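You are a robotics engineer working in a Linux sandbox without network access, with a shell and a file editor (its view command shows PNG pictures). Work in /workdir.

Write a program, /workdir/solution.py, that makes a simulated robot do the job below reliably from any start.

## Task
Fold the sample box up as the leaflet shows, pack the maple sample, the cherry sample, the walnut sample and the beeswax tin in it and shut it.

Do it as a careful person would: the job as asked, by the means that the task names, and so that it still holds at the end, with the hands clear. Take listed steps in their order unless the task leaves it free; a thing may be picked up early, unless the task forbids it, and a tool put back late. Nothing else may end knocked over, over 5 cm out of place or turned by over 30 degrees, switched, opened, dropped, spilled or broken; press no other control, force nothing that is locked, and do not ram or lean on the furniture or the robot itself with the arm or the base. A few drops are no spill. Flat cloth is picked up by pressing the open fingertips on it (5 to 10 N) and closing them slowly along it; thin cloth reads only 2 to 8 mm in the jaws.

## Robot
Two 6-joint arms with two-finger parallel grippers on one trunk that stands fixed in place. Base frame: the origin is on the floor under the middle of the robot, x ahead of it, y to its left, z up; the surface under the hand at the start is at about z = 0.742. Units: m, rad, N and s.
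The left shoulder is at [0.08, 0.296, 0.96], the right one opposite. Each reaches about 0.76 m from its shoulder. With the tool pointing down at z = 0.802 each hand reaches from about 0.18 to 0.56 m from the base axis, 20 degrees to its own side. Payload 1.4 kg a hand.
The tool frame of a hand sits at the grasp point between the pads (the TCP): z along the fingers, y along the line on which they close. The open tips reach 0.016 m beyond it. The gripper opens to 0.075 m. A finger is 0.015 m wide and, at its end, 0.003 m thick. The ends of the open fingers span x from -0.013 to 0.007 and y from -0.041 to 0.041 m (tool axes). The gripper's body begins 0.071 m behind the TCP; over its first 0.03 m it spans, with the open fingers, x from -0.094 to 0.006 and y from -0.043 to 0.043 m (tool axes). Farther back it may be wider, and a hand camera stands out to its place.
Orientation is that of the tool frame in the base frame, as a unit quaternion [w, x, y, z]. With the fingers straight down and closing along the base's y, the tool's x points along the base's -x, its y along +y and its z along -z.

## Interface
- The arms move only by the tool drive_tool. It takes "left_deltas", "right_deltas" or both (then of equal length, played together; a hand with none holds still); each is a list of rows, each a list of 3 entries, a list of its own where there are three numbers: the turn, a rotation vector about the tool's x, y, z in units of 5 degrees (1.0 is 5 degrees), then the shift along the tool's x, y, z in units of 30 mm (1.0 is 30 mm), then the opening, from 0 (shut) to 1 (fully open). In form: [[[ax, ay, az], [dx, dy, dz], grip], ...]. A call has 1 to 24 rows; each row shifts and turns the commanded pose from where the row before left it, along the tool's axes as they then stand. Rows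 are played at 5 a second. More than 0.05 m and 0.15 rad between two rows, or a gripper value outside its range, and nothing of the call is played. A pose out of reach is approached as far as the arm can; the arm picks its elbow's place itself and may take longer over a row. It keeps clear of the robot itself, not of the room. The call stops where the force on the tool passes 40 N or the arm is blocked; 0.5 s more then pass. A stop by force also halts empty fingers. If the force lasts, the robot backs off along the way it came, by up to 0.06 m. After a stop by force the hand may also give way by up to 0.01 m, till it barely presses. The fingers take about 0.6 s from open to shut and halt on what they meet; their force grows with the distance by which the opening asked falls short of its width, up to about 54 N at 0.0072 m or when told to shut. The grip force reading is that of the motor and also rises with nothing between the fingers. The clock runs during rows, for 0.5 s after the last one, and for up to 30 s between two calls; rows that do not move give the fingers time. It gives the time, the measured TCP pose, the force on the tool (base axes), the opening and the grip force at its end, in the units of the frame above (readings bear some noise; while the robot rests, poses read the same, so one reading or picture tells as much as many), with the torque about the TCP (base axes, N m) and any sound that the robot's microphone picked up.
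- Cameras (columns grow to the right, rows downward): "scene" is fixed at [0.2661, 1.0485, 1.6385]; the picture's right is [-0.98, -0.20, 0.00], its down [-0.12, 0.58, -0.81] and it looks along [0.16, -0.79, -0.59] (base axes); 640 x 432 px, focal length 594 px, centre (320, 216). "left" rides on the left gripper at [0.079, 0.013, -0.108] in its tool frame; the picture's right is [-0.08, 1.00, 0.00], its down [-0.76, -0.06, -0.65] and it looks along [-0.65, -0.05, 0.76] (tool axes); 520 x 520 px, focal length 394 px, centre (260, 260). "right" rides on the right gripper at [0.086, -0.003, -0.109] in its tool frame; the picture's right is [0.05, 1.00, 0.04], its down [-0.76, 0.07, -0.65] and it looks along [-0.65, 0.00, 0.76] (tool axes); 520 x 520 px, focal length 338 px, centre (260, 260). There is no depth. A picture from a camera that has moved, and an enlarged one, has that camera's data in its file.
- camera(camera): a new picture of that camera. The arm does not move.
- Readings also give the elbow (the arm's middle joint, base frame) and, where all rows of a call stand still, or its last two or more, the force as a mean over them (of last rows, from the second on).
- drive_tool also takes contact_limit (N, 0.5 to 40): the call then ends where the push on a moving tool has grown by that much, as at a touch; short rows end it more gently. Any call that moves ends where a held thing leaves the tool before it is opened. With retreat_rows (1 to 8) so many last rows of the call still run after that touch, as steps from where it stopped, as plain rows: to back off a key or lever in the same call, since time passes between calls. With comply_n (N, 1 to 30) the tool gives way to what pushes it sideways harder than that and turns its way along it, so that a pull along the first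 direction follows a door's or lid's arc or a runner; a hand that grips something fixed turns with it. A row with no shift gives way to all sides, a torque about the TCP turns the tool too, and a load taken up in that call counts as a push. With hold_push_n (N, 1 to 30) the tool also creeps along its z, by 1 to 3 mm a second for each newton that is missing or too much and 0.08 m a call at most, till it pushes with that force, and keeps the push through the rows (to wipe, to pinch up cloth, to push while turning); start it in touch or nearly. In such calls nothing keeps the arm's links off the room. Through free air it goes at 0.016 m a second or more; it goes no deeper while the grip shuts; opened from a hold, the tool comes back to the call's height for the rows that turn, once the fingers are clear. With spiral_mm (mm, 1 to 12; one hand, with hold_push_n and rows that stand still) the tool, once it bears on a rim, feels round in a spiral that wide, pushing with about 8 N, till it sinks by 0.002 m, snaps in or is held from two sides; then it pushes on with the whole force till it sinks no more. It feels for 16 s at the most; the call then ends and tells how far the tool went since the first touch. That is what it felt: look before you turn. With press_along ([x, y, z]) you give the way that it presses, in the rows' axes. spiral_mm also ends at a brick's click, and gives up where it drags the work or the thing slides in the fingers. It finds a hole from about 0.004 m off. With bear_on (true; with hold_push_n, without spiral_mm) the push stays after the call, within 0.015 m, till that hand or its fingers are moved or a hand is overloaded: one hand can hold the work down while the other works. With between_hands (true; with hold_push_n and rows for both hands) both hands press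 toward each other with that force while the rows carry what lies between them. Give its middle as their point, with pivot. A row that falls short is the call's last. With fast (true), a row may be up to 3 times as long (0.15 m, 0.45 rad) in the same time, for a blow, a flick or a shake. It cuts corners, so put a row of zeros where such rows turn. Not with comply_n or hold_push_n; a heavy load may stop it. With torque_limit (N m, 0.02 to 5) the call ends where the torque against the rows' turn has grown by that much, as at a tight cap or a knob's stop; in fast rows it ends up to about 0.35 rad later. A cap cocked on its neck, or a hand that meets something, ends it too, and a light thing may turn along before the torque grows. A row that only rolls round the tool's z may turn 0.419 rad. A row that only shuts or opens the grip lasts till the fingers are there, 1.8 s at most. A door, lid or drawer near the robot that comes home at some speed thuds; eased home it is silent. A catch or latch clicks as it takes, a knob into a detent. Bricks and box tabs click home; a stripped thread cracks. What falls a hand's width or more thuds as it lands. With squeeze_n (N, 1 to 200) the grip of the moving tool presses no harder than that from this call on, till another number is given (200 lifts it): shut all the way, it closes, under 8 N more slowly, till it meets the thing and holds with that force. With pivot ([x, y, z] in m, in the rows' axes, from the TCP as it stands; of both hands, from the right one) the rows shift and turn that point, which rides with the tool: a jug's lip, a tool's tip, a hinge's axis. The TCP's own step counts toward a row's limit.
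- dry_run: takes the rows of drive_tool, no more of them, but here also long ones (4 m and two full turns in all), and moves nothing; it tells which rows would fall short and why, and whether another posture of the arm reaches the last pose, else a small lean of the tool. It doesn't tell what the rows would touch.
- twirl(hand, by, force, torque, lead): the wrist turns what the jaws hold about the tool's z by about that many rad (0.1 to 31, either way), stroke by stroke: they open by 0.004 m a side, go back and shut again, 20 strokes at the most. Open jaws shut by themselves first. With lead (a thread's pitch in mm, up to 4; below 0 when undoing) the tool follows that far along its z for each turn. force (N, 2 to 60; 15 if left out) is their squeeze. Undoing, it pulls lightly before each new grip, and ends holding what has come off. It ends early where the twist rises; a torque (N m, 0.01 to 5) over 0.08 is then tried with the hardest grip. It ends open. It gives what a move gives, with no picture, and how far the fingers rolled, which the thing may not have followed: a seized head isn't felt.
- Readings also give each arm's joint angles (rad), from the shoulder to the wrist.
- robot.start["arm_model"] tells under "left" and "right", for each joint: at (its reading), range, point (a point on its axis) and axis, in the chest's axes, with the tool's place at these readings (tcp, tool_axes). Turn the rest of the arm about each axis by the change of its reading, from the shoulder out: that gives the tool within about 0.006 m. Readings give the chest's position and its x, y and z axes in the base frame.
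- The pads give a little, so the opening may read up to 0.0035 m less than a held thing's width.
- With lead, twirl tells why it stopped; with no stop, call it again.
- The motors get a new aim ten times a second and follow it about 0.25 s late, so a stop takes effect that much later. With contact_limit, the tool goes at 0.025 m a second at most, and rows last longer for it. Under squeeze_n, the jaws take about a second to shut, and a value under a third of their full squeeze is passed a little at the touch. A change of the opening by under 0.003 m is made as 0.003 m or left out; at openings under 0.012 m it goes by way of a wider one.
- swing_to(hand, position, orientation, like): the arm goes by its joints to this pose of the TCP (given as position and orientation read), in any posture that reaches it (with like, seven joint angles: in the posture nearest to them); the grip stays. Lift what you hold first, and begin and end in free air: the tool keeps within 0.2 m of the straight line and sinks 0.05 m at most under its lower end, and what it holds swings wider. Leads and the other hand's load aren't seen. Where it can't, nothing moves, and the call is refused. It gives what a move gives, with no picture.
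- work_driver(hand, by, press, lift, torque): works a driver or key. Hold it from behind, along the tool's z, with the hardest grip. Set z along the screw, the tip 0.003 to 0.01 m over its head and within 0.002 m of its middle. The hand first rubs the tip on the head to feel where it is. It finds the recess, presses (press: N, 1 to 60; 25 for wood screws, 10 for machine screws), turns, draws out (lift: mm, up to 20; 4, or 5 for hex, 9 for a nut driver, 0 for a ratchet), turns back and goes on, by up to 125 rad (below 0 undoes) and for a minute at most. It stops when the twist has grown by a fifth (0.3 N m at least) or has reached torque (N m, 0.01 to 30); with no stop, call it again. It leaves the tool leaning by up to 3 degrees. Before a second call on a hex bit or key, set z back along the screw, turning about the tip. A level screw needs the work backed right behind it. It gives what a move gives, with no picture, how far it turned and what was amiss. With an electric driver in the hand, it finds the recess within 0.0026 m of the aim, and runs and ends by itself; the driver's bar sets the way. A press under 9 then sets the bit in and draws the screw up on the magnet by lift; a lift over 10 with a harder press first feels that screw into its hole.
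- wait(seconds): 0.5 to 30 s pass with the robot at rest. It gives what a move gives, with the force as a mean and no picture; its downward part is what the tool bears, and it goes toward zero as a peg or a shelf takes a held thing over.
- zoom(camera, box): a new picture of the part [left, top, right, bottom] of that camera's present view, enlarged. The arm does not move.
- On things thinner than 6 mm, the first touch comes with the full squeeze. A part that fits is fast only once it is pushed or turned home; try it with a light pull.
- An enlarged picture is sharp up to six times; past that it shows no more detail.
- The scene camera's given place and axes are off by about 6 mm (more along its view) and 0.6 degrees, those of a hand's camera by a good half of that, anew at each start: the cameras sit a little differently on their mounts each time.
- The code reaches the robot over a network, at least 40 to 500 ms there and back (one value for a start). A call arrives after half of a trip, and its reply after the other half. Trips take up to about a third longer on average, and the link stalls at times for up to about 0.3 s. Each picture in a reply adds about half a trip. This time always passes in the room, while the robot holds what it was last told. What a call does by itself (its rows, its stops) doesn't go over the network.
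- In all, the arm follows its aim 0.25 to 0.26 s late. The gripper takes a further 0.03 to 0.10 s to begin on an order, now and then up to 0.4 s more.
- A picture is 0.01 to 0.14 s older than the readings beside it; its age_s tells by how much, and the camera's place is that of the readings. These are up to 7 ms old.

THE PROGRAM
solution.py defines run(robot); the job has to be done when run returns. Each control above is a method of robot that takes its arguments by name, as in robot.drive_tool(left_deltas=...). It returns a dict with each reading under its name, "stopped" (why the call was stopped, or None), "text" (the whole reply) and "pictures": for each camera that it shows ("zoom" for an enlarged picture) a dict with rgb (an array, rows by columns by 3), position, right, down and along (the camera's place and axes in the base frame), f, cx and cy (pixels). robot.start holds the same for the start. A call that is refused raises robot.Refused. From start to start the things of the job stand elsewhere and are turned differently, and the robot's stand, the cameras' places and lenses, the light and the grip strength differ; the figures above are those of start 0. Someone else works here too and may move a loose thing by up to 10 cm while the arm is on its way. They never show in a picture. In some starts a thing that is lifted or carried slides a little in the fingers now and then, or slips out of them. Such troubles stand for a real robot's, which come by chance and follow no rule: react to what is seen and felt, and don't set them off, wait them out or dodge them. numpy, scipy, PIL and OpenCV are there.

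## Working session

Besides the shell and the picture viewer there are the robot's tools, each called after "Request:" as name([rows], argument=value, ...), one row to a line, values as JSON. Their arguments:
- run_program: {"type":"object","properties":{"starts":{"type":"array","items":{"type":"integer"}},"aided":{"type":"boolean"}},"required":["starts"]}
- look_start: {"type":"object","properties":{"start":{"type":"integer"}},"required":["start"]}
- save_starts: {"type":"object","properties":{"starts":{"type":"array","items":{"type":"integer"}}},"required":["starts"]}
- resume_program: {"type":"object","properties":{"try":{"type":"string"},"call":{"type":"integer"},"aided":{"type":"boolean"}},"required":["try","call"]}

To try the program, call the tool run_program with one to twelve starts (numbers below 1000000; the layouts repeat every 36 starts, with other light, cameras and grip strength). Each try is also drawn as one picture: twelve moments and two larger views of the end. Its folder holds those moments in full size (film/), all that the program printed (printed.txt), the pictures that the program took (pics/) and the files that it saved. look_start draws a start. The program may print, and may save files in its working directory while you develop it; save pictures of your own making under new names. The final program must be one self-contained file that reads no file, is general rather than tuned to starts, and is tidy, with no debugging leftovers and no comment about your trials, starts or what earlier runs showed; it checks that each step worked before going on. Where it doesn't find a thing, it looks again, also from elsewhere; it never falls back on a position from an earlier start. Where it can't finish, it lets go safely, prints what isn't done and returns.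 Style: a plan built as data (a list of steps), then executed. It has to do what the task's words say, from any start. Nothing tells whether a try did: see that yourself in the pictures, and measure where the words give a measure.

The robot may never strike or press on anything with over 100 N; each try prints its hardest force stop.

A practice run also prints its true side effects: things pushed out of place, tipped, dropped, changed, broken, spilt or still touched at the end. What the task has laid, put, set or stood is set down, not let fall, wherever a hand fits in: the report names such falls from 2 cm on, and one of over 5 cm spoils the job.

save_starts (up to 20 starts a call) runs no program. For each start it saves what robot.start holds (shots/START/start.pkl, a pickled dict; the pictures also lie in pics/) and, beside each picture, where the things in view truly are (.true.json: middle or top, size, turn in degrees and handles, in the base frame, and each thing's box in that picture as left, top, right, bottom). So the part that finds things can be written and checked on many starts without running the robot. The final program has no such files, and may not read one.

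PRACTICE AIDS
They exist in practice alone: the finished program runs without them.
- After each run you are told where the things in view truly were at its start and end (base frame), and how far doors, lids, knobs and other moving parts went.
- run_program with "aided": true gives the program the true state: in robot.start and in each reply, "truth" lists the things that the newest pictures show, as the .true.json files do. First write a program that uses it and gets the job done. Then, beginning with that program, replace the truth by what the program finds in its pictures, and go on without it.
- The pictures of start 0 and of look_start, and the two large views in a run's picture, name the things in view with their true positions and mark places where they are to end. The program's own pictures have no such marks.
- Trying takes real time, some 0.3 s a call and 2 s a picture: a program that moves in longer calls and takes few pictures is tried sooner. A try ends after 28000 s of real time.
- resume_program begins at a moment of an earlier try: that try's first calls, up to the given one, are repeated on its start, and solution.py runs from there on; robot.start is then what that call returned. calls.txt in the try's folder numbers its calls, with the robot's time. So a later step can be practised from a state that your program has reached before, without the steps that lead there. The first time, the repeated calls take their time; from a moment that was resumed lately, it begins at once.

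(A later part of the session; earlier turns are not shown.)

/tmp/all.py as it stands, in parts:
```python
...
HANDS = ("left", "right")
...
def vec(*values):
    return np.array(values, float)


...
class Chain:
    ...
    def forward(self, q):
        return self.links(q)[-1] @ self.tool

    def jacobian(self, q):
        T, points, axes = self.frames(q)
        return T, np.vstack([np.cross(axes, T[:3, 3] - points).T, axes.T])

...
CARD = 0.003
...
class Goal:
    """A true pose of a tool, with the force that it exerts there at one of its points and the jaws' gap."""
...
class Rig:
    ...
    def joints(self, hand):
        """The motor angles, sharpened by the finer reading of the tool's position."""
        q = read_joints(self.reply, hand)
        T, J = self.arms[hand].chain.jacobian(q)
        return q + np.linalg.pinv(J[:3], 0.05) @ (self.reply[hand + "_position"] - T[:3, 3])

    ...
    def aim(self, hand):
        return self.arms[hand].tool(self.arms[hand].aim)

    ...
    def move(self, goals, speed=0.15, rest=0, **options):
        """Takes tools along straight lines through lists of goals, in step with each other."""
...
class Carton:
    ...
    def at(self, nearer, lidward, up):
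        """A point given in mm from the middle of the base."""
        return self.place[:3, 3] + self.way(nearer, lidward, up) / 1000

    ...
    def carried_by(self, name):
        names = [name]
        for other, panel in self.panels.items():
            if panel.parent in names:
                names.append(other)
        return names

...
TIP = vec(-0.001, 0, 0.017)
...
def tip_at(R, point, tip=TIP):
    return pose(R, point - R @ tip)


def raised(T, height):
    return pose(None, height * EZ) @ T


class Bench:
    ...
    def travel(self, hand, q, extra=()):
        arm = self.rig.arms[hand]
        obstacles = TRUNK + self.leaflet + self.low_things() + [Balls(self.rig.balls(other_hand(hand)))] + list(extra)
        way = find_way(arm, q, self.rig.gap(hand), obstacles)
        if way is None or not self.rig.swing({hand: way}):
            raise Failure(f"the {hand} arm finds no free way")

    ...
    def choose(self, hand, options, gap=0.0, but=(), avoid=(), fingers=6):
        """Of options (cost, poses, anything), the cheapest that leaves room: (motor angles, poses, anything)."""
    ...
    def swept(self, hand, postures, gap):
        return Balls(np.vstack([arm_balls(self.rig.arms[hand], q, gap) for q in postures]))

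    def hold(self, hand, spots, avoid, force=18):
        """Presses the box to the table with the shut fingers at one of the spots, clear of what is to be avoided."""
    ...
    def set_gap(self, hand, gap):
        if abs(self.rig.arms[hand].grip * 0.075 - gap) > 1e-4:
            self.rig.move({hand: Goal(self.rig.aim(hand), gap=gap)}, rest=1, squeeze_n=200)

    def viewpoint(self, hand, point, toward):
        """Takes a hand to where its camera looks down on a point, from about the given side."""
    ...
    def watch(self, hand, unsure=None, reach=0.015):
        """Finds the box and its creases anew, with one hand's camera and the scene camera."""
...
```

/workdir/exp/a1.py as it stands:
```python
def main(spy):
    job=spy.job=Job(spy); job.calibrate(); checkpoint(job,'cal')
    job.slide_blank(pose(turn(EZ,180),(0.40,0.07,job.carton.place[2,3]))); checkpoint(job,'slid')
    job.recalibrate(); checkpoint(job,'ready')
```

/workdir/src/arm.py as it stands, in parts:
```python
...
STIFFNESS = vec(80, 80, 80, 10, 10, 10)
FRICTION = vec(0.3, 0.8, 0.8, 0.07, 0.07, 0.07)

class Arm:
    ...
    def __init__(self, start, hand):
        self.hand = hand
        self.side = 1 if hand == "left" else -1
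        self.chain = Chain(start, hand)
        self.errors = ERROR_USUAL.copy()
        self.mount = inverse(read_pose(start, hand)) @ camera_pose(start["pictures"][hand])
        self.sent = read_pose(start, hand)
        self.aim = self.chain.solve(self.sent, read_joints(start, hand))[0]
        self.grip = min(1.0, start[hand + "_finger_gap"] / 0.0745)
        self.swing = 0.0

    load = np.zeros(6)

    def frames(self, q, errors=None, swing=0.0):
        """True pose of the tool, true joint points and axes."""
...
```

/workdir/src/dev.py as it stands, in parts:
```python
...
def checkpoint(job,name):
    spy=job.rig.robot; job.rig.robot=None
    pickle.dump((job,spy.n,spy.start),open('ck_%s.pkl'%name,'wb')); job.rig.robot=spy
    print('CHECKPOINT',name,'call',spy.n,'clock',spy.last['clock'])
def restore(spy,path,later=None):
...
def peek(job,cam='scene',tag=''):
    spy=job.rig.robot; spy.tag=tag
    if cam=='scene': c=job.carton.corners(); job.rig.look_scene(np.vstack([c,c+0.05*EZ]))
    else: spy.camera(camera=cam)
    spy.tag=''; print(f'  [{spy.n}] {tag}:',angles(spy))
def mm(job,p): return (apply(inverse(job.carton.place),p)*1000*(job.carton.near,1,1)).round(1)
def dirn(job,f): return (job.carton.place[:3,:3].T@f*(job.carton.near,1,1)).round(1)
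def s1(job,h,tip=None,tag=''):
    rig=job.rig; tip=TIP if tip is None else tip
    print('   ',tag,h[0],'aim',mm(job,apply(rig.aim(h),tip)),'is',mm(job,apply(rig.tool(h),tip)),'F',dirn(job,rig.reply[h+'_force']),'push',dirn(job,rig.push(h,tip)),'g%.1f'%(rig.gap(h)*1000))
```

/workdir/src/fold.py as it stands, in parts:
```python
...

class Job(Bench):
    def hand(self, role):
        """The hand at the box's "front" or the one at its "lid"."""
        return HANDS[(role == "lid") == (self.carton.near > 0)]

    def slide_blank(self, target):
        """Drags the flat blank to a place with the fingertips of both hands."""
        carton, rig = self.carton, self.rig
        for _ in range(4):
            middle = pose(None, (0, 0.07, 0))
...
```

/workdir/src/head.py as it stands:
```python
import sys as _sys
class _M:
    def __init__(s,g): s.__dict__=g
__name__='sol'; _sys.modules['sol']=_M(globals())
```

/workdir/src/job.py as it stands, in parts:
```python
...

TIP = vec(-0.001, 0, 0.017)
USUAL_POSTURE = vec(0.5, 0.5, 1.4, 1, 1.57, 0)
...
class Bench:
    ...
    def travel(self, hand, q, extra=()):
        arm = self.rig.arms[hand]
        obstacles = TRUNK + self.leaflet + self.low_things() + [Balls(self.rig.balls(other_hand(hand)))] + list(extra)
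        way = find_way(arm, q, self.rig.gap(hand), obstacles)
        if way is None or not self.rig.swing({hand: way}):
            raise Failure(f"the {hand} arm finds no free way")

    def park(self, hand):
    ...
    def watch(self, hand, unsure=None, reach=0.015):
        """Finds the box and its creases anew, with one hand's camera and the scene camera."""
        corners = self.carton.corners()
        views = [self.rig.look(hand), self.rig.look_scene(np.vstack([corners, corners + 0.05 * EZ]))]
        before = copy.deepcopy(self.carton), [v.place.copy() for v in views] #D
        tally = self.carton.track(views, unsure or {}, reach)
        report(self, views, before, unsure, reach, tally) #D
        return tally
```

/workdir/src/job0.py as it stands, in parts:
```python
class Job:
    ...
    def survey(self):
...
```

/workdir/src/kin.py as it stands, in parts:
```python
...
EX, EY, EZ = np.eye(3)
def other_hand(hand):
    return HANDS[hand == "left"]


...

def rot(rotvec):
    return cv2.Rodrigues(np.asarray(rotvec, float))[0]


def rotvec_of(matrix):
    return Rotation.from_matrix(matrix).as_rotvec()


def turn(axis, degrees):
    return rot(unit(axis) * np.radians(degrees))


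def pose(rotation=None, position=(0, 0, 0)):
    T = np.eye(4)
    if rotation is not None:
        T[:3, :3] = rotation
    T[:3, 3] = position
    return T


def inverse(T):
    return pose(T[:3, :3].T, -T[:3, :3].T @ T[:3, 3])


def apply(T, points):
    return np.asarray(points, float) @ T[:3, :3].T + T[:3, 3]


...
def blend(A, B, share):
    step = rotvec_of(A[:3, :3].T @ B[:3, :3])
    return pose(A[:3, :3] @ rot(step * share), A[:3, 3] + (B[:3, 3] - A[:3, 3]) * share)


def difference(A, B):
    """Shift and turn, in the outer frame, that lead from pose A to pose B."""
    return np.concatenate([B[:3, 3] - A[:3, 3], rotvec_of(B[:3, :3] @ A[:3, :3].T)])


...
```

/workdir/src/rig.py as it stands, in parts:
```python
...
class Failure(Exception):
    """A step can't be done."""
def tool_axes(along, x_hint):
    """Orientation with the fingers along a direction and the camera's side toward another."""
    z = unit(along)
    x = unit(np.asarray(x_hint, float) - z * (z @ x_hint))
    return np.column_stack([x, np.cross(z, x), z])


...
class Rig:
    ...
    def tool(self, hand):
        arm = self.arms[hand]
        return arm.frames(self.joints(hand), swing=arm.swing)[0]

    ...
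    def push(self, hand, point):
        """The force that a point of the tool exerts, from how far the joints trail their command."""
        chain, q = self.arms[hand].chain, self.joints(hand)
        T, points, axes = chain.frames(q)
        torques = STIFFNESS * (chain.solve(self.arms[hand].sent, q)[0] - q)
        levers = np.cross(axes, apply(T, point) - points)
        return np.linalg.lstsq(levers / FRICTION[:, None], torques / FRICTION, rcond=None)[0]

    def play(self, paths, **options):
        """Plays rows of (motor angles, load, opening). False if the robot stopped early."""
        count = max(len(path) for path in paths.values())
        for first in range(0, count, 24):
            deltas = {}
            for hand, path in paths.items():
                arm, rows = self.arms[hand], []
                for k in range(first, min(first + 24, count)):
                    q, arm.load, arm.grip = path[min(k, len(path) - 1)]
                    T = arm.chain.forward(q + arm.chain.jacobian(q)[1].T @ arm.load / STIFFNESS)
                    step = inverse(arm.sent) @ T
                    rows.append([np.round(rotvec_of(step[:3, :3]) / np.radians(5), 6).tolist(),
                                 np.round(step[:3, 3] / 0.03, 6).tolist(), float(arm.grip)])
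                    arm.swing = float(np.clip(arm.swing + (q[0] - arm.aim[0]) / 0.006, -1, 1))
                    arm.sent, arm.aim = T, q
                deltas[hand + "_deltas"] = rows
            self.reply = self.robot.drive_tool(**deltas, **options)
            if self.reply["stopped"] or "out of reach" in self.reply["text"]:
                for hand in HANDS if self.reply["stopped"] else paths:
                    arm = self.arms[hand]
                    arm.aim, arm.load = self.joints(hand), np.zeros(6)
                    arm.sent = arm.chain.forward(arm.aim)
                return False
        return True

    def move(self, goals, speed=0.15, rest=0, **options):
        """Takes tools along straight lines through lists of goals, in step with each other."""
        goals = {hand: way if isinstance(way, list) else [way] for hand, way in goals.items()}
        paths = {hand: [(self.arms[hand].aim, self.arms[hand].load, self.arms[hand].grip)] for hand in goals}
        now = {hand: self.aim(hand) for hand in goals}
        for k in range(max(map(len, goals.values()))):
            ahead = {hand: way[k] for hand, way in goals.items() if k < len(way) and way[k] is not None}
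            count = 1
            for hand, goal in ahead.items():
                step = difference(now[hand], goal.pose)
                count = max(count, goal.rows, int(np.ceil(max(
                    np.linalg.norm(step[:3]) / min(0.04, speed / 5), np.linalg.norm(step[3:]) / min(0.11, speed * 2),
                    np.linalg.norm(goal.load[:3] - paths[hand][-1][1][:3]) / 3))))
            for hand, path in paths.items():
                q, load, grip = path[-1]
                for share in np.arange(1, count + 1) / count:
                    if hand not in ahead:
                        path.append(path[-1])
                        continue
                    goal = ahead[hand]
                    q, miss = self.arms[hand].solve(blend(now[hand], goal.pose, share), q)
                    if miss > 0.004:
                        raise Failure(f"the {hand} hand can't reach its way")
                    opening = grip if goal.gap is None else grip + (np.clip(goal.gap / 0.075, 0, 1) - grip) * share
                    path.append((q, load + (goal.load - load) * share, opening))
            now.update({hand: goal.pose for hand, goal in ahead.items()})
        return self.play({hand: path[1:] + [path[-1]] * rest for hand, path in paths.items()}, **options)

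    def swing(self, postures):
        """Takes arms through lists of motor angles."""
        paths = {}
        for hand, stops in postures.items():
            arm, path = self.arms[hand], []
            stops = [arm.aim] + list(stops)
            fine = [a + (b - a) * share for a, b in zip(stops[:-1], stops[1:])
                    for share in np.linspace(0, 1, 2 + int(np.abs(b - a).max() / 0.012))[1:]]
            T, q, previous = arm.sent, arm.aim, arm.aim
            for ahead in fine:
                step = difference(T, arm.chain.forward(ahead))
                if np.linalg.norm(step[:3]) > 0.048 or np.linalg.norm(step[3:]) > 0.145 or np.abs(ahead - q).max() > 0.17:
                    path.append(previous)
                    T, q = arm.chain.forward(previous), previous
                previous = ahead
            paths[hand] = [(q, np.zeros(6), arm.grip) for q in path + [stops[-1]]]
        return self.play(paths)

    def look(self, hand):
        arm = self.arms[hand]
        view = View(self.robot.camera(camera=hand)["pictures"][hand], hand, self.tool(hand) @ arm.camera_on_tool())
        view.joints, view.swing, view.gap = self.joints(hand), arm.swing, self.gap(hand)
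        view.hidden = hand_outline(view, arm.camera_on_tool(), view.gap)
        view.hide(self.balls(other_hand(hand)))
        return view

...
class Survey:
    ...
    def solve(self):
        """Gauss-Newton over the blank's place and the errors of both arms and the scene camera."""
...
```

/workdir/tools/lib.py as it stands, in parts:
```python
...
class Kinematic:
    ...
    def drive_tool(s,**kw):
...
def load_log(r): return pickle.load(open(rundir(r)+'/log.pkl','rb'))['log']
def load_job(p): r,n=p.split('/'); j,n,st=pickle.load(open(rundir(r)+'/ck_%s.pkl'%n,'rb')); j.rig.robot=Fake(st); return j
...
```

Request:
resume_program(try="032_start12", call=45)

```text
start 12: the program ran to its end; ended at 141 s after 16 calls; force stops 1, the hardest at 40 N; side effects: none; picture: runs/033_start12/film.png
truly, at the start (base frame, m): sample box middle [0.47, 0.077, 0.736], turned -169.0 degrees; maple sample middle [0.347, 0.424, 0.743], turned 20.0 degrees; sample box inside top [0.47, 0.075, 0.737], turned -169.0 degrees; cherry sample middle [0.718, 0.369, 0.743], turned -112.0 degrees; walnut sample middle [0.46, 0.465, 0.743], turned 63.0 degrees; beeswax tin middle [0.41, -0.308, 0.743], turned -160.0 degrees; sample box right front ear middle [0.33, 0.159, 0.736], turned to -0.0 degrees (shut 90.0, open 0.0); sample box right back ear middle [0.37, -0.051, 0.736], turned to 0.0 degrees (shut 90.0, open 0.0); sample box right side middle [0.35, 0.054, 0.736], turned to 0.0 degrees (shut 90.0, open 0.0); sample box inner wall middle [0.439, 0.238, 0.736], turned to -0.0 degrees (shut 90.0, open 0.0); sample box wall top middle [0.444, 0.21, 0.736], turned to -0.0 degrees (shut 90.0, open 0.0); sample box front wall middle [0.45, 0.182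, 0.736], turned to -0.0 degrees (shut 90.0, open 0.0); sample box right lid wing middle [0.4, -0.153, 0.736], turned to 0.0 degrees (shut 90.0, open 0.0); sample box back wall middle [0.49, -0.029, 0.736], turned to -0.0 degrees (shut 90.0, open 0.0); sample box lid middle [0.509, -0.129, 0.736], turned to 0.0 degrees (shut 90.0, open 0.0); sample box left front ear middle [0.57, 0.205, 0.736], turned to -0.0 degrees (shut 90.0, open 0.0)
truly, at the end (base frame, m): sample box middle [0.47, 0.077, 0.736], turned -169.0 degrees; maple sample middle [0.347, 0.424, 0.743], turned 20.0 degrees; sample box inside top [0.47, 0.075, 0.737], turned -169.0 degrees; cherry sample middle [0.718, 0.369, 0.743], turned -112.0 degrees; walnut sample middle [0.46, 0.465, 0.743], turned 63.0 degrees; sample box lid middle [0.509, -0.129, 0.736], turned to 0.0 degrees (shut 90.0, open 0.0); sample box front wall middle [0.45, 0.182, 0.736], turned to 0.0 degrees (shut 90.0, open 0.0); sample box wall top middle [0.444, 0.21, 0.736], turned to -0.0 degrees (shut 90.0, open 0.0); sample box lid flap middle [0.528, -0.225, 0.736], turned to 0.0 degrees (shut 90.0, open 0.0); sample box back wall middle [0.49, -0.029, 0.736], turned to -0.0 degrees (shut 90.0, open 0.0); sample box inner wall middle [0.439, 0.238, 0.736], turned to -0.0 degrees (shut 90.0, open 0.0); sample box right lid wing middle [0.4, -0.153, 0.736], turned to 0.0 degrees (shut 90.0, open 0.0); sample box left lid wing middle [0.62, -0.111, 0.736], turned to 0.0 degrees (shut 90.0, open 0.0); sample box right side middle [0.35, 0.054, 0.736], turned to 0.0 degrees (shut 90.0, open 0.0); sample box right front ear middle [0.33, 0.159, 0.736], turned to 0.0 degrees (shut 90.0, open 0.0); sample box left side middle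 [0.59, 0.1, 0.736], turned to 0.0 degrees (shut 90.0, open 0.0)
truly, parts that move: sample box right front ear turns from 90 (shut) to 0 (open) degrees: -0 at the start, -0 to -0 on the way, 0 at the end; sample box right back ear turns from 90 (shut) to 0 (open) degrees: 0 at the start, 0 to 0 on the way, 0 at the end; sample box right side turns from 90 (shut) to 0 (open) degrees: 0 at the start, 0 to 0 on the way, 0 at the end; sample box inner wall turns from 90 (shut) to 0 (open) degrees: -0 at the start, -0 to -0 on the way, -0 at the end; sample box wall top turns from 90 (shut) to 0 (open) degrees: -0 at the start, -0 to -0 on the way, -0 at the end; sample box front wall turns from 90 (shut) to 0 (open) degrees: -0 at the start, -0 to -0 on the way, 0 at the end; sample box right lid wing turns from 90 (shut) to 0 (open) degrees: 0 at the start, 0 to 0 on the way, 0 at the end; sample box back wall turns from 90 (shut) to 0 (open) degrees: -0 at the start, -0 to -0 on the way, -0 at the end
s [ -0.9 -48.8  -0.7] F [-0.  -0.7 15. ] push [  0.2  -0.1 -14.1] g0.0
     l aim [ -0.  -50.    1.5] is [ -0.9 -49.6   2.6] F [ 4.5 -3.1  1.6] push [ 0.3 -0.  -0.2] g0.0
    0.06 1 True l aim [ -0.  -50.    1.5] is [ -1.  -49.5  -0.6] F [-1.3  1.3 14.7] push [  0.3  -0.1 -14.1] g0.0
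     l aim [ -0.  -50.    1.5] is [ -0.2 -49.    2.8] F [ 0.  -0.3  1.3] push [ 0.3 -0.1 -0.2] g0.0
    0.06 1 True l aim [ -0.  -50.    1.5] is [ -0.7 -49.4  -0.7] F [-1.6 -0.2 15.1] push [  0.2  -0.  -14.2] g0.0
................................................................................................................................................................................................................................................................................................................................................................................................................................................................................................................................................................................................................................................................................................................................................................................................................................................................................................................................................................................................................................................................................................................................................................................................................................................................................................................................................................................................................................................................................................................................................................................................................................................................................................................................................................................................................................................................................................................................................................................................................................................................................
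```

```bash
cd /workdir && ./out; python3 - <<'E'
exec(open('/workdir/tools/lib.py').read())
for e in load_log('032'):
    if e['kind']=='move' and e['n']==46: print(e['r']['text'])
E
```

```text
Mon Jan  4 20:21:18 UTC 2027
/workdir/runs/033_start12
    0.03 1 True l aim [ -0.  -50.    1.5] is [ -0.8 -50.3  -0.8] F [ 1.2 -1.  15.2] push [  0.4  -0.1 -14. ] g0.0
   [48] stopped in row 9 (left hand): the force on the tool passed its limit at 40 N (the readings are from after the stop); the commanded pose is now the measured one
    0.03 1 False l aim [ -0.1 -50.6   0.7] is [  0.2 -50.1   0.7] F [-8.7  4.5 -0.9] push [0. 0. 0.] g0.0
    0.06 1 True l aim [ -0.  -50.    1.5] is [ -1.2 -49.7  -0.8] F [ 5.2 -3.6 16.9] push [  0.2   0.  -14.1] g0.0
    0.1 1 True l aim [  0.  -50.    1.5] is [ -3.  -48.7  -0.4] F [-1.1  0.6 16.1] push [  0.3  -0.  -14.3] g0.0
    0.03 10 True l aim [ -0.  -50.    1.5] is [ -0.9 -48.8  -0.7] F [-0.  -0.7 15. ] push [  0.2  -0.1 -14.1] g0.0
     l aim [ -0.  -50.    1.5] is [ -0.9 -49.6   2.6] F [ 4.5 -3.1  1.6] push [ 0.3 -0.  -0.2] g0.0
    0.06 1 True l aim [ -0.  -50.    1.5] is [ -1.  -49.5  -0.6] F [-1.3  1.3 14.7] push [  0.3  -0.1 -14.1] g0.0
     l aim [ -0.  -50.    1.5] is [ -0.2 -49.    2.8] F [ 0.  -0.3  1.3] push [ 0.3 -0.1 -0.2] g0.0
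    0.06 1 True l aim [ -0.  -50.    1.5] is [ -0.7 -49.4  -0.7] F [-1.6 -0.2 15.1] push [  0.2  -0.  -14.2] g0.0
clock: 105.0
left_position: [0.4607, 0.1332, 0.7554]
left_orientation: [-0.035, 0.207, 0.978, -0.006]
left_force: [0.4, 0.3, 0.2]
left_wrist_torque: [0.01, 0.01, 0.0]
left_finger_gap: 0.0
left_gripper_force: 0.1
left_joint angles: [0.387, 1.11, 0.0, 1.045, 1.052, 1.546, -0.028]
left_elbow: [0.2971, 0.203, 1.0769]
right_position: [0.5082, -0.1317, 0.7552]
right_orientation: [-0.005, -0.175, 0.984, 0.003]
right_force: [-2.0, -0.5, 0.3]
right_wrist_torque: [0.01, 0.01, -0.01]
right_finger_gap: 0.0
right_gripper_force: 43.6
right_joint angles: [0.356, 1.304, 0.0, 0.642, 1.203, 1.564, 0.003]
right_elbow: [0.3169, -0.2039, 1.0289]
left joints allow a turn about the tool's z of: [2.094, -2.094]
right joints allow a turn about the tool's z of: [2.094, -2.094]
chest position: [0.0001, -0.0001, 0.9599]
chest axes: [[1.0, 0.0, 0.0], [0.0, 1.0, 0.0], [0.0, 0.0, 1.0]]
stops so far: 1, the hardest at 40 N
stopped in row 8 (left hand): the force on the tool passed its limit at 40 N (the readings are from after the stop); the commanded pose is now the measured one
```

```bash
cd /workdir && cat > exp/a2.py <<'E'
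def main(spy):
    job=restore(spy,'032/cal','032:45'); rig=job.rig
    for h in HANDS:
      T=raised(rig.aim(h),-0.03)
      for sp in (0.01,0.02,0.04,0.08):
        o=[]
        for k in range(5):
            ok=rig.move({h:[Goal(raised(T,0.006+k*0.0007),gap=0),Goal(raised(T,-0.012))]},speed=sp); o.append(np.linalg.norm(rig.reply[h+'_force']).round())
            rig.move({h:[Goal(raised(T,0.012))]})
        print(h,sp,np.array(o))
E
./mk a2
```

```text
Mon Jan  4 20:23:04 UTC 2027
```

Request:
resume_program(try="032_start12", call=45)

```text
start 12: the program ran to its end; ended at 244 s after 80 calls; force stops 0; side effects: the hand isn't clear of sample box; picture: runs/034_start12/film.png
truly, at the start (base frame, m): sample box middle [0.47, 0.077, 0.736], turned -169.0 degrees; maple sample middle [0.347, 0.424, 0.743], turned 20.0 degrees; sample box inside top [0.47, 0.075, 0.737], turned -169.0 degrees; cherry sample middle [0.718, 0.369, 0.743], turned -112.0 degrees; walnut sample middle [0.46, 0.465, 0.743], turned 63.0 degrees; beeswax tin middle [0.41, -0.308, 0.743], turned -160.0 degrees; sample box right front ear middle [0.33, 0.159, 0.736], turned to -0.0 degrees (shut 90.0, open 0.0); sample box right back ear middle [0.37, -0.051, 0.736], turned to 0.0 degrees (shut 90.0, open 0.0); sample box right side middle [0.35, 0.054, 0.736], turned to 0.0 degrees (shut 90.0, open 0.0); sample box inner wall middle [0.439, 0.238, 0.736], turned to -0.0 degrees (shut 90.0, open 0.0); sample box wall top middle [0.444, 0.21, 0.736], turned to -0.0 degrees (shut 90.0, open 0.0); sample box front wall middle [0.45, 0.182, 0.736], turned to -0.0 degrees (shut 90.0, open 0.0); sample box right lid wing middle [0.4, -0.153, 0.736], turned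 to 0.0 degrees (shut 90.0, open 0.0); sample box back wall middle [0.49, -0.029, 0.736], turned to -0.0 degrees (shut 90.0, open 0.0); sample box lid middle [0.509, -0.129, 0.736], turned to 0.0 degrees (shut 90.0, open 0.0); sample box left front ear middle [0.57, 0.205, 0.736], turned to -0.0 degrees (shut 90.0, open 0.0)
truly, at the end (base frame, m): sample box middle [0.47, 0.076, 0.736], turned -169.0 degrees; maple sample middle [0.347, 0.424, 0.743], turned 20.0 degrees; sample box inside top [0.47, 0.075, 0.737], turned -169.0 degrees; cherry sample middle [0.718, 0.369, 0.743], turned -112.0 degrees; walnut sample middle [0.46, 0.465, 0.743], turned 63.0 degrees; sample box lid middle [0.509, -0.129, 0.736], turned to 0.0 degrees (shut 90.0, open 0.0); sample box front wall middle [0.45, 0.182, 0.736], turned to 0.0 degrees (shut 90.0, open 0.0); sample box wall top middle [0.445, 0.21, 0.736], turned to -0.0 degrees (shut 90.0, open 0.0); sample box lid flap middle [0.528, -0.225, 0.736], turned to 0.0 degrees (shut 90.0, open 0.0); sample box right lid wing middle [0.4, -0.153, 0.736], turned to 0.0 degrees (shut 90.0, open 0.0); sample box back wall middle [0.49, -0.029, 0.736], turned to -0.0 degrees (shut 90.0, open 0.0); sample box inner wall middle [0.439, 0.238, 0.736], turned to -0.0 degrees (shut 90.0, open 0.0); sample box left lid wing middle [0.62, -0.111, 0.736], turned to 0.0 degrees (shut 90.0, open 0.0); sample box right front ear middle [0.33, 0.159, 0.736], turned to 0.0 degrees (shut 90.0, open 0.0); sample box right side middle [0.35, 0.053, 0.736], turned to -0.0 degrees (shut 90.0, open 0.0); sample box left front ear middle [0.57, 0.205, 0.736], turned to 0.0 degrees (shut 90.0, open 0.0)
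truly, parts that move: sample box right front ear turns from 90 (shut) to 0 (open) degrees: -0 at the start, -0 to -0 on the way, 0 at the end; sample box right back ear turns from 90 (shut) to 0 (open) degrees: 0 at the start, 0 to 0 on the way, 0 at the end; sample box right side turns from 90 (shut) to 0 (open) degrees: 0 at the start, 0 to 0 on the way, -0 at the end; sample box inner wall turns from 90 (shut) to 0 (open) degrees: -0 at the start, -0 to -0 on the way, -0 at the end; sample box wall top turns from 90 (shut) to 0 (open) degrees: -0 at the start, -0 to -0 on the way, -0 at the end; sample box front wall turns from 90 (shut) to 0 (open) degrees: -0 at the start, -0 to -0 on the way, 0 at the end; sample box right lid wing turns from 90 (shut) to 0 (open) degrees: 0 at the start, 0 to 0 on the way, 0 at the end; sample box back wall turns from 90 (shut) to 0 (open) degrees: -0 at the start, -0 to -0 on the way, -0 at the end
left 0.01 [5. 4. 4. 6. 4.]
left 0.02 [5. 6. 8. 2. 6.]
left 0.04 [ 4.  6.  3. 10.  6.]
left 0.08 [6. 4. 4. 5. 4.]
right 0.01 [2. 6. 7. 6. 5.]
right 0.02 [6. 7. 7. 7. 3.]
right 0.04 [ 4.  5. 12. 11.  4.]
right 0.08 [5. 6. 7. 5. 6.]
..............................................................................................................................................................................................................................................................................................................................................................................................................................................................................................................................................................................................................................................................................................................................................................................................................................................................................................................................................................................................................................................................................................................................................................................................................................................................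..................................................................................................................................................................................................................................................................................................................................................................................................................................................................................................................................................................................................................................................................................................................................................................................................................
```

```bash
cd /workdir && ./out 80 100
```

```text
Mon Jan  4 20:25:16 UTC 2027
/workdir/runs/034_start12
left 0.01 [5. 4. 4. 6. 4.]
left 0.02 [5. 6. 8. 2. 6.]
left 0.04 [ 4.  6.  3. 10.  6.]
left 0.08 [6. 4. 4. 5. 4.]
right 0.01 [2. 6. 7. 6. 5.]
right 0.02 [6. 7. 7. 7. 3.]
right 0.04 [ 4.  5. 12. 11.  4.]
right 0.08 [5. 6. 7. 5. 6.]
```

```bash
cd /workdir
cat > /tmp/t.py <<'E'
exec(open('/workdir/tools/lib.py').read())
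job=load_job('032/cal'); rig=job.rig
np.set_printoptions(precision=1)
for run in ('032','009'):
 prev={}
 for h in HANDS:
  rows=[]
  for e in load_log(run):
    if e['kind']=='move' and e['n']<=45 and e['aim']:
        rig.reply=e['r']; a=e['aim'][h]
        if h in prev and np.abs(a-prev[h]).max()>0.1: rows.append((a-rig.joints(h))*np.sign(a-prev[h])*1000)
        prev[h]=a
  print(run,h); print(np.array(rows).T.round(0))
E
python3 /tmp/t.py
```

```text
032 left
[[  4.   3.   4.   4.  -4.  -0.   6.  -1.   6.   5.]
 [  2.  -1.   6.   7.   6.   4.   4.   5.  -4.  11.]
 [ -7. -11.   0.   4.  -1.   8.  -3.   2.  11.  20.]
 [  6. -10.  -7.   5.  10.   3.  -4.   1.   5.  -4.]
 [  4.   6.   5.   6.   7.   4.   4.   5.  -0.  -4.]
 [  3.   5.   1.   7.   5.  -4.  -3.   2.   5.  -0.]]
032 right
[[ 5.  4. -1. -1.  2.  1.  2.  3.  5.  5.  5.]
 [10. 20.  6.  6.  2.  1.  2. 19.  7.  9. 30.]
 [12. 20.  2.  5.  0. -6.  2. 28.  3.  4. 52.]
 [ 4.  7.  4.  3.  6. -7.  0. 18.  7. 11. 24.]
 [ 2.  2.  6.  6.  1.  4.  0.  9.  8. 10. -0.]
 [ 2.  0. 10. 10.  1.  1.  2.  2. -1.  9.  1.]]Traceback (most recent call last):
  File "/tmp/t.py", line 9, in <module>
    if e['kind']=='move' and e['n']<=45 and e['aim']:
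                                            ~^^^^^^^
KeyError: 'aim'
```

```bash
cd /workdir && python3 - <<'E'
s=open('src/rig.py').read()
s=s.replace("""                    T = arm.chain.forward(q + arm.chain.jacobian(q)[1].T @ arm.load / STIFFNESS)
""","""                    arm.drift = np.clip(arm.drift + (q - arm.aim) / 0.006, -1, 1)
                    T = arm.chain.forward(q + arm.drift * DEAD_BAND + arm.chain.jacobian(q)[1].T @ arm.load / STIFFNESS)
""").replace("""                    arm.swing = float(np.clip(arm.swing + (q[0] - arm.aim[0]) / 0.006, -1, 1))
""","").replace("swing=arm.swing","swing=arm.drift[0]").replace("self.joints(hand), arm.swing,","self.joints(hand), arm.drift[0],")
s=s.replace("""        chain, q = self.arms[hand].chain, self.joints(hand)
        T, points, axes = chain.frames(q)
        torques = STIFFNESS * (chain.solve(self.arms[hand].sent, q)[0] - q)
""","""        arm, q = self.arms[hand], self.joints(hand)
        T, points, axes = arm.chain.frames(q)
        torques = STIFFNESS * (arm.chain.solve(arm.sent, q)[0] - q - arm.drift * DEAD_BAND)
""")
s=s.replace("""                    arm.sent = arm.chain.forward(arm.aim)
                return False
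        return True
""","""                    arm.sent = arm.chain.forward(arm.aim)
                raise Failure("an arm was stopped on its way")
""").replace(" False if the robot stopped early.","").replace("return self.play(","self.play(").replace("path + [stops[-1]]]","path + [stops[-1]] * 3]")
open('src/rig.py','w').write(s)
s=open('src/arm.py').read()
s=s.replace("""        self.swing = 0.0

    load = np.zeros(6)
""","""        self.load, self.drift = np.zeros(6), np.zeros(6)
""").replace("FRICTION = vec(0.3, 0.8, 0.8, 0.07, 0.07, 0.07)","FRICTION = vec(0.4, 0.6, 0.6, 0.06, 0.06, 0.06)\nDEAD_BAND = 0.004")
open('src/arm.py','w').write(s)
s=open('src/job.py').read()
s=s.replace("""        if way is None or not self.rig.swing({hand: way}):
            raise Failure(f"the {hand} arm finds no free way")
""","""        if way is None:
            raise Failure(f"the {hand} arm finds no free way")
        self.rig.swing({hand: way})
""").replace("TIP = vec(-0.001, 0, 0.017)","TIP = vec(-0.001, 0, 0.0165)")
s=s.replace("""        return tally
""","""        fitting, sought = sum(tally.values())
        if fitting < max(40, 0.6 * sought):
            raise Failure("the box isn't seen where it should be")
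        return tally
""")
open('src/job.py','w').write(s)
E
./mk a1
```

```text
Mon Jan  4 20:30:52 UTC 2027
```

Request:
run_program(starts=[12], aided=true)

```text
start 12: the program ran to its end; ended at 30 s after 15 calls; force stops 0; side effects: none; picture: runs/035_start12/film.png
truly, at the start (base frame, m): sample box middle [0.47, 0.077, 0.736], turned -169.0 degrees; maple sample middle [0.347, 0.424, 0.743], turned 20.0 degrees; sample box inside top [0.47, 0.075, 0.737], turned -169.0 degrees; cherry sample middle [0.718, 0.369, 0.743], turned -112.0 degrees; walnut sample middle [0.46, 0.465, 0.743], turned 63.0 degrees; beeswax tin middle [0.41, -0.308, 0.743], turned -160.0 degrees; sample box right front ear middle [0.33, 0.159, 0.736], turned to -0.0 degrees (shut 90.0, open 0.0); sample box right back ear middle [0.37, -0.051, 0.736], turned to 0.0 degrees (shut 90.0, open 0.0); sample box right side middle [0.35, 0.054, 0.736], turned to 0.0 degrees (shut 90.0, open 0.0); sample box inner wall middle [0.439, 0.238, 0.736], turned to -0.0 degrees (shut 90.0, open 0.0); sample box wall top middle [0.444, 0.21, 0.736], turned to -0.0 degrees (shut 90.0, open 0.0); sample box front wall middle [0.45, 0.182, 0.736], turned to -0.0 degrees (shut 90.0, open 0.0); sample box right lid wing middle [0.4, -0.153, 0.736], turned to 0.0 degrees (shut 90.0, open 0.0); sample box back wall middle [0.49, -0.029, 0.736], turned to -0.0 degrees (shut 90.0, open 0.0); sample box lid middle [0.509, -0.129, 0.736], turned to 0.0 degrees (shut 90.0, open 0.0); sample box left front ear middle [0.57, 0.205, 0.736], turned to -0.0 degrees (shut 90.0, open 0.0)
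truly, at the end (base frame, m): sample box middle [0.47, 0.077, 0.736], turned -169.0 degrees; maple sample middle [0.347, 0.424, 0.743], turned 20.0 degrees; sample box inside top [0.47, 0.075, 0.737], turned -169.0 degrees; cherry sample middle [0.718, 0.369, 0.743], turned -112.0 degrees; walnut sample middle [0.46, 0.465, 0.743], turned 63.0 degrees; beeswax tin middle [0.41, -0.308, 0.743], turned -160.0 degrees; sample box right front ear middle [0.33, 0.159, 0.736], turned to -0.0 degrees (shut 90.0, open 0.0); sample box wall top middle [0.444, 0.21, 0.736], turned to -0.0 degrees (shut 90.0, open 0.0); sample box front wall middle [0.45, 0.182, 0.736], turned to -0.0 degrees (shut 90.0, open 0.0); sample box inner wall middle [0.439, 0.238, 0.736], turned to -0.0 degrees (shut 90.0, open 0.0); sample box right side middle [0.35, 0.054, 0.736], turned to 0.0 degrees (shut 90.0, open 0.0); sample box left front ear middle [0.57, 0.205, 0.736], turned to -0.0 degrees (shut 90.0, open 0.0); sample box right back ear middle [0.37, -0.051, 0.736], turned to 0.0 degrees (shut 90.0, open 0.0); sample box back wall middle [0.49, -0.029, 0.736], turned to -0.0 degrees (shut 90.0, open 0.0); sample box left side middle [0.59, 0.1, 0.736], turned to 0.0 degrees (shut 90.0, open 0.0); sample box left back ear middle [0.61, -0.005, 0.736], turned to 0.0 degrees (shut 90.0, open 0.0)
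truly, parts that move: sample box right front ear turns from 90 (shut) to 0 (open) degrees: -0 at the start, -0 to -0 on the way, -0 at the end; sample box right back ear turns from 90 (shut) to 0 (open) degrees: 0 at the start, 0 to 0 on the way, 0 at the end; sample box right side turns from 90 (shut) to 0 (open) degrees: 0 at the start, 0 to 0 on the way, 0 at the end; sample box inner wall turns from 90 (shut) to 0 (open) degrees: -0 at the start, -0 to -0 on the way, -0 at the end; sample box wall top turns from 90 (shut) to 0 (open) degrees: -0 at the start, -0 to -0 on the way, -0 at the end; sample box front wall turns from 90 (shut) to 0 (open) degrees: -0 at the start, -0 to -0 on the way, -0 at the end; sample box right lid wing turns from 90 (shut) to 0 (open) degrees: 0 at the start, 0 to 0 on the way, 0 at the end; sample box back wall turns from 90 (shut) to 0 (open) degrees: -0 at the start, -0 to -0 on the way, -0 at the end
lay(paths)
    ~~~~~~~~~^^^^^^^
  File "solution.py", line 467, in play
    self.reply = self.robot.drive_tool(**deltas, **options)
                 ~~~~~~~~~~~~~~~~~~~~~^^^^^^^^^^^^^^^^^^^^^
  File "solution.py", line 1184, in call
    r=f(**kw)
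           ~~~~~~~~~~~~^^
Refused: row 1 steps farther than a row can; nothing moved
................................................................................................................................................................................................................................................................................................................................................................................................................................................................................................................................................................................................................................................................................................................................................................................................................................................................................................................................................................................................................................................................................................................................................................................................................................................................................................................................................................................................................................................................................................................................................................................................................................................................................................................................................................................................................................................................................................................................................................................................................................................................................
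```

```bash
cd /workdir && ./out 80 600
```

```text
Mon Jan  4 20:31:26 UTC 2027
/workdir/runs/035_start12
s [ 1. -7. -1.] [-0.2 -0.3 -1.6]; l [ 5. 23. -4.] [2.1 5.1 0.4]; candidates 124
l [2. 4. 5.] [-0.5 -0.3 -0.3]; l [-1.  2. -3.] [ 0.2 -0.1 -0.2]; l [5. 4. 1.] [ 0.7 -1.4 -0.2]; Traceback (most recent call last):
  File "solution.py", line 1212, in run
    try: main(spy)
         ~~~~^^^^^
  File "solution.py", line 1244, in main
    job=spy.job=Job(spy); job.calibrate(); checkpoint(job,'cal')
                          ~~~~~~~~~~~~~^^
  File "solution.py", line 1122, in calibrate
    self.tour(hand, 7)
    ~~~~~~~~~^^^^^^^^^
  File "solution.py", line 1097, in tour
    self.travel(hand, q, [Block(np.eye(4), (0.1, -2, 0), (2, 2, self.table + 0.035))])
    ~~~~~~~~~~~^^^^^^^^^^^^^^^^^^^^^^^^^^^^^^^^^^^^^^^^^^^^^^^^^^^^^^^^^^^^^^^^^^^^^^^
  File "solution.py", line 952, in travel
    self.rig.swing({hand: way})
    ~~~~~~~~~~~~~~^^^^^^^^^^^^^
  File "solution.py", line 519, in swing
    self.play(paths)
    ~~~~~~~~~^^^^^^^
  File "solution.py", line 467, in play
    self.reply = self.robot.drive_tool(**deltas, **options)
                 ~~~~~~~~~~~~~~~~~~~~~^^^^^^^^^^^^^^^^^^^^^
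  File "solution.py", line 1184, in call
    r=f(**kw)
           ~~~~~~~~~~~~^^
Refused: row 1 steps farther than a row can; nothing moved
```

```bash
cd /workdir && python3 - <<'E'
s=open('src/rig.py').read()
a=s.index('    def play(self'); b=s.index('    def move(self')
s=s[:a]+'''    def play(self, paths, **options):
        """Plays lists of (motor angles, load, opening), aiming beyond them by what the joints give under the load."""
        rows = {hand: [] for hand in paths}
        for k in range(max(map(len, paths.values()))):
            ahead, parts = {}, 1
            for hand, path in paths.items():
                arm = self.arms[hand]
                q, arm.load, arm.grip = path[min(k, len(path) - 1)]
                arm.drift, arm.aim = np.clip(arm.drift + (q - arm.aim) / 0.006, -1, 1), q
                ahead[hand] = arm.chain.forward(q + arm.drift * DEAD_BAND + arm.chain.jacobian(q)[1].T @ arm.load / STIFFNESS)
                shift, angle = np.linalg.norm(difference(arm.sent, ahead[hand]).reshape(2, 3), axis=1)
                parts = max(parts, 1 + int(shift / 0.0499), 1 + int(angle / 0.1499))
            for hand, T in ahead.items():
                arm = self.arms[hand]
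                for left in range(parts, 0, -1):
                    step = inverse(arm.sent) @ blend(arm.sent, T, 1 / left)
                    rows[hand].append([np.round(rotvec_of(step[:3, :3]) / np.radians(5), 6).tolist(),
                                       np.round(step[:3, 3] / 0.03, 6).tolist(), float(arm.grip)])
                    arm.sent = T if left == 1 else arm.sent @ step
        for first in range(0, len(next(iter(rows.values()))), 24):
            self.reply = self.robot.drive_tool(**{hand + "_deltas": rows[hand][first:first + 24] for hand in rows}, **options)
            if self.reply["stopped"] or "out of reach" in self.reply["text"]:
                for hand in HANDS if self.reply["stopped"] else paths:
                    arm = self.arms[hand]
                    arm.aim, arm.load = self.joints(hand), np.zeros(6)
                    arm.sent = arm.chain.forward(arm.aim)
                raise Failure("an arm was stopped on its way")

'''+s[b:]
s=s.replace("> 0.048 or","> 0.046 or").replace("> 0.145 or","> 0.14 or")
open('src/rig.py','w').write(s)
E
cat >> src/fold.py <<'E'

    def straddles(self, crease):
        """(Cost, orientation) of a hand whose jaws close across a crease."""
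        for side in (1, -1):
            for lean in range(-40, 41, 10):
                yield abs(lean) / 2, turn(crease.out, lean) @ tool_axes(-EZ, side * crease.axis)

    def pry(self, hand, R, crease, top=38):
        """Starts a flat panel upward: pinches it between its edge and a fingertip behind the crease, and rolls the hand."""
        rig, wide = self.rig, crease.length + 0.019

        def goal(roll, gap, force, rows=1):
            tip = crease.finger(R, -gap)
            return Goal(crease.pinched(R, roll, gap), -force * EZ, tip, rows=rows)

        rig.move({hand: [Goal(raised(goal(-3, wide, 0).pose, -0.003)), goal(-3, wide, 14)]}, speed=0.05)
        s1(self, hand, crease.finger(R, -wide), 'down'); s1(self, hand, crease.finger(R, wide)) #D
        rig.arms[hand].grip = 0.0
        rig.move({hand: goal(-3, wide - 0.008, 16, rows=9)}, squeeze_n=7.9)
        rig.move({hand: goal(-3, rig.gap(hand), 24, rows=6)}, squeeze_n=15)
        s1(self, hand, crease.finger(R, rig.gap(hand)), 'sq') #D
        behind = rig.gap(hand) - crease.length
        for angle in np.linspace(0, top, 6)[1:] if behind > -0.002 else ():
            run, rise = behind + crease.length * cosd(angle), crease.length * sind(angle) - CARD
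            rig.move({hand: goal(np.degrees(np.arctan2(rise, run)), np.hypot(run, rise), 24, rows=4)}, squeeze_n=15 + angle / 20)
            print('     pry', angle, mm(self, apply(rig.tool(hand), crease.finger(R, rig.gap(hand)))), rig.gap(hand), rig.reply[hand+'_gripper_force']) #D
            if rig.gap(hand) < crease.length - 0.008:
                break
        T = rig.aim(hand)
        rig.move({hand: [Goal(T, -5 * EZ, crease.finger(R, -wide), gap=wide), Goal(raised(T, 0.003)),
                         Goal(raised(crease.pinched(R, 0, wide), 0.035), rows=3)]}, squeeze_n=200)

    def sweep(self, hand, R, crease, peak):
        """Pushes a raised panel over to an angle with the pad of one finger, and eases it back."""
        rig, start, wide = self.rig, self.carton.angles[crease.name], crease.length + 0.019

        def goal(angle, strain, extra=0.0):
            gap = np.interp(angle, (start + 10, 80), (wide, 0.035)) if start < 60 else 0.035
            moment = self.stiffness * crease.width * max(strain, 0)
            point, force = crease.pushed(angle, moment)
            tip = crease.finger(R, gap)
            return Goal(tip_at(R, point + 0.005 * abs(R[2, 0]) * EZ, tip), force + extra * crease.normal(angle), tip, gap)

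        def strain(angle):
            return min(angle - start, springback(angle))

        first = goal(start, 0)
        beside = pose(None, 0.007 * crease.out) @ first.pose
        rig.move({hand: [Goal(raised(beside, 0.03), gap=first.gap), Goal(raised(beside, -0.002)), first]}, speed=0.06)
        angles = np.linspace(start, peak, 2 + int((peak - start) / 8))[1:]
        for part in np.array_split(angles, 1 + len(angles) // 5):
            rig.move({hand: [goal(angle, strain(angle)) for angle in part]}, speed=0.025)
            tip = crease.finger(R, rig.gap(hand)); s1(self, hand, tip, '%.0f is %.0f ff %s' % (part[-1], crease.angle_at(apply(rig.tool(hand), tip)), dirn(self, rig.arms[hand].load[:3]))) #D
        extra = 0.0
        for _ in range(3):
            short = peak - crease.angle_at(apply(rig.tool(hand), crease.finger(R, rig.gap(hand))) - 0.005 * abs(R[2, 0]) * EZ)
            if short < 1.5:
                break
            extra = min(extra + 0.5 * short + 0.5, 9)
            rig.move({hand: goal(peak, strain(peak), extra)})
            s1(self, hand, tip, 'short %.0f extra %.1f' % (short, extra)) #D
        peek(self, hand, 'peak') #D
        rest = peak - strain(peak)
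        back = [goal(angle, 0.7 * (angle - rest)) for angle in np.linspace(peak, rest - 12, 8)]
        rig.move({hand: back + [Goal(raised(back[-1].pose, 0.045))]}, speed=0.05)

    def fold(self, role, name, spot, holds, peak):
        hand, crease = self.hand(role), Crease(self.carton, name, spot)
        wide = crease.length + 0.019
        options = [(cost, [raised(crease.pinched(R, 0, wide), 0.035), crease.pinched(R, -3, wide), crease.pinched(R, 30, wide)]
                    + [tip_at(R, crease.pushed(angle, 0)[0], crease.finger(R, 0.035)) for angle in (80, peak)], R)
                   for cost, R in self.straddles(crease)]
        postures, _, R = self.choose(hand, options, wide, but=self.carton.carried_by(name))
        self.hold(other_hand(hand), [self.carton.at(*spot, 1.5) for spot in holds], [self.swept(hand, postures, wide)])
        self.set_gap(hand, wide)
        if self.carton.angles[name] < 5:
            self.travel(hand, postures[0])
            self.pry(hand, R, crease)
            self.rig.move({hand: Goal(raised(self.rig.aim(hand), 0.03))}, rest=1)
            self.watch(hand, {name: (0, 30)}, reach=0.006)
            crease = Crease(self.carton, name, spot)
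        self.sweep(hand, R, crease, peak)
        self.carton.angles[name] = peak - springback(peak)
        self.viewpoint(hand, crease.origin, R[:, 0] * (1, 1, 0))
        self.watch(hand, {name: (20, 120)})
E
python3 - <<'E'
s=open('/workdir/src/fold.py').read()
s=s.replace('''class Job(Bench):
''','''def springback(angle):
    """By how many degrees a crease opens again after it was bent that far."""
    return min(angle, 0.42 * angle + 6, 61)


class Crease:
    """The crease of a panel that starts flat on the table, at the place where it is worked."""

    DEPTH = 0.014

    def __init__(self, carton, name, spot):
        panel, T = carton.panels[name], carton.place
        self.name, self.length, self.width = name, panel.length, np.ptp(panel.corners @ panel.axis)
        self.out, self.axis = T[:3, :3] @ panel.out, T[:3, :3] @ panel.axis
        self.origin = apply(T, panel.crease)
        self.origin += self.axis * (self.axis @ (carton.at(*spot, 0) - self.origin))

    def radial(self, angle):
        return cosd(angle) * self.out + sind(angle) * EZ

    def normal(self, angle):
        return self.radial(angle + 90)

    def finger(self, R, gap):
        """The tip of the outer finger's pad in the tool frame; of the inner one for a negative gap."""
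        return TIP + np.sign(R[:, 1] @ self.out) * gap / 2 * EY

    def pinched(self, R, roll, gap):
        """The pose with the inner fingertip on the card just behind the crease."""
        point = self.origin - 0.010 * self.out + (CARD / 2 + 0.005 * abs(R[2, 0])) * EZ
        return tip_at(turn(self.axis, roll) @ R, point, self.finger(R, -gap))

    def pushed(self, angle, moment):
        """Where an upright finger's tip is that holds the panel at an angle, and the force that it needs."""
        corner = self.origin + self.length * self.radial(angle) - CARD / 2 * self.normal(angle)
        if angle > 90:
            return corner - self.DEPTH * self.radial(angle), moment / (self.length - self.DEPTH) * self.normal(angle)
        way = self.normal(max(angle, 80))
        return corner - min(self.DEPTH, self.length * sind(angle)) * EZ, moment / self.length * way / (way @ self.normal(angle))

    def angle_at(self, point):
        """The angle of the panel when a point lies on its outer face."""
        run, rise = (point - self.origin) @ self.out, (point - self.origin)[2]
        return np.degrees(np.arctan2(-run, rise) + np.arcsin(CARD / 2 / max(np.hypot(run, rise), CARD))) + 90


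class Job(Bench):
    stiffness = 0.026

''')
open('/workdir/src/fold.py','w').write(s)
s=open('/workdir/src/kin.py').read()
s=s.replace('''def rot(''','''def sind(degrees):
    return np.sin(np.radians(degrees))


def cosd(degrees):
    return np.cos(np.radians(degrees))


def rot(''',1)
open('/workdir/src/kin.py','w').write(s)
E
cat >> exp/a1.py <<'E'
    job.fold('front','near side',(0,-30),[(0,40),(-40,60),(0,110)],145); checkpoint(job,'ns')
    job.fold('front','far side',(0,-40),[(0,40),(20,60),(0,110)],145); checkpoint(job,'fs')
E
./mk a1
```

```text
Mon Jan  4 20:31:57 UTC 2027
```

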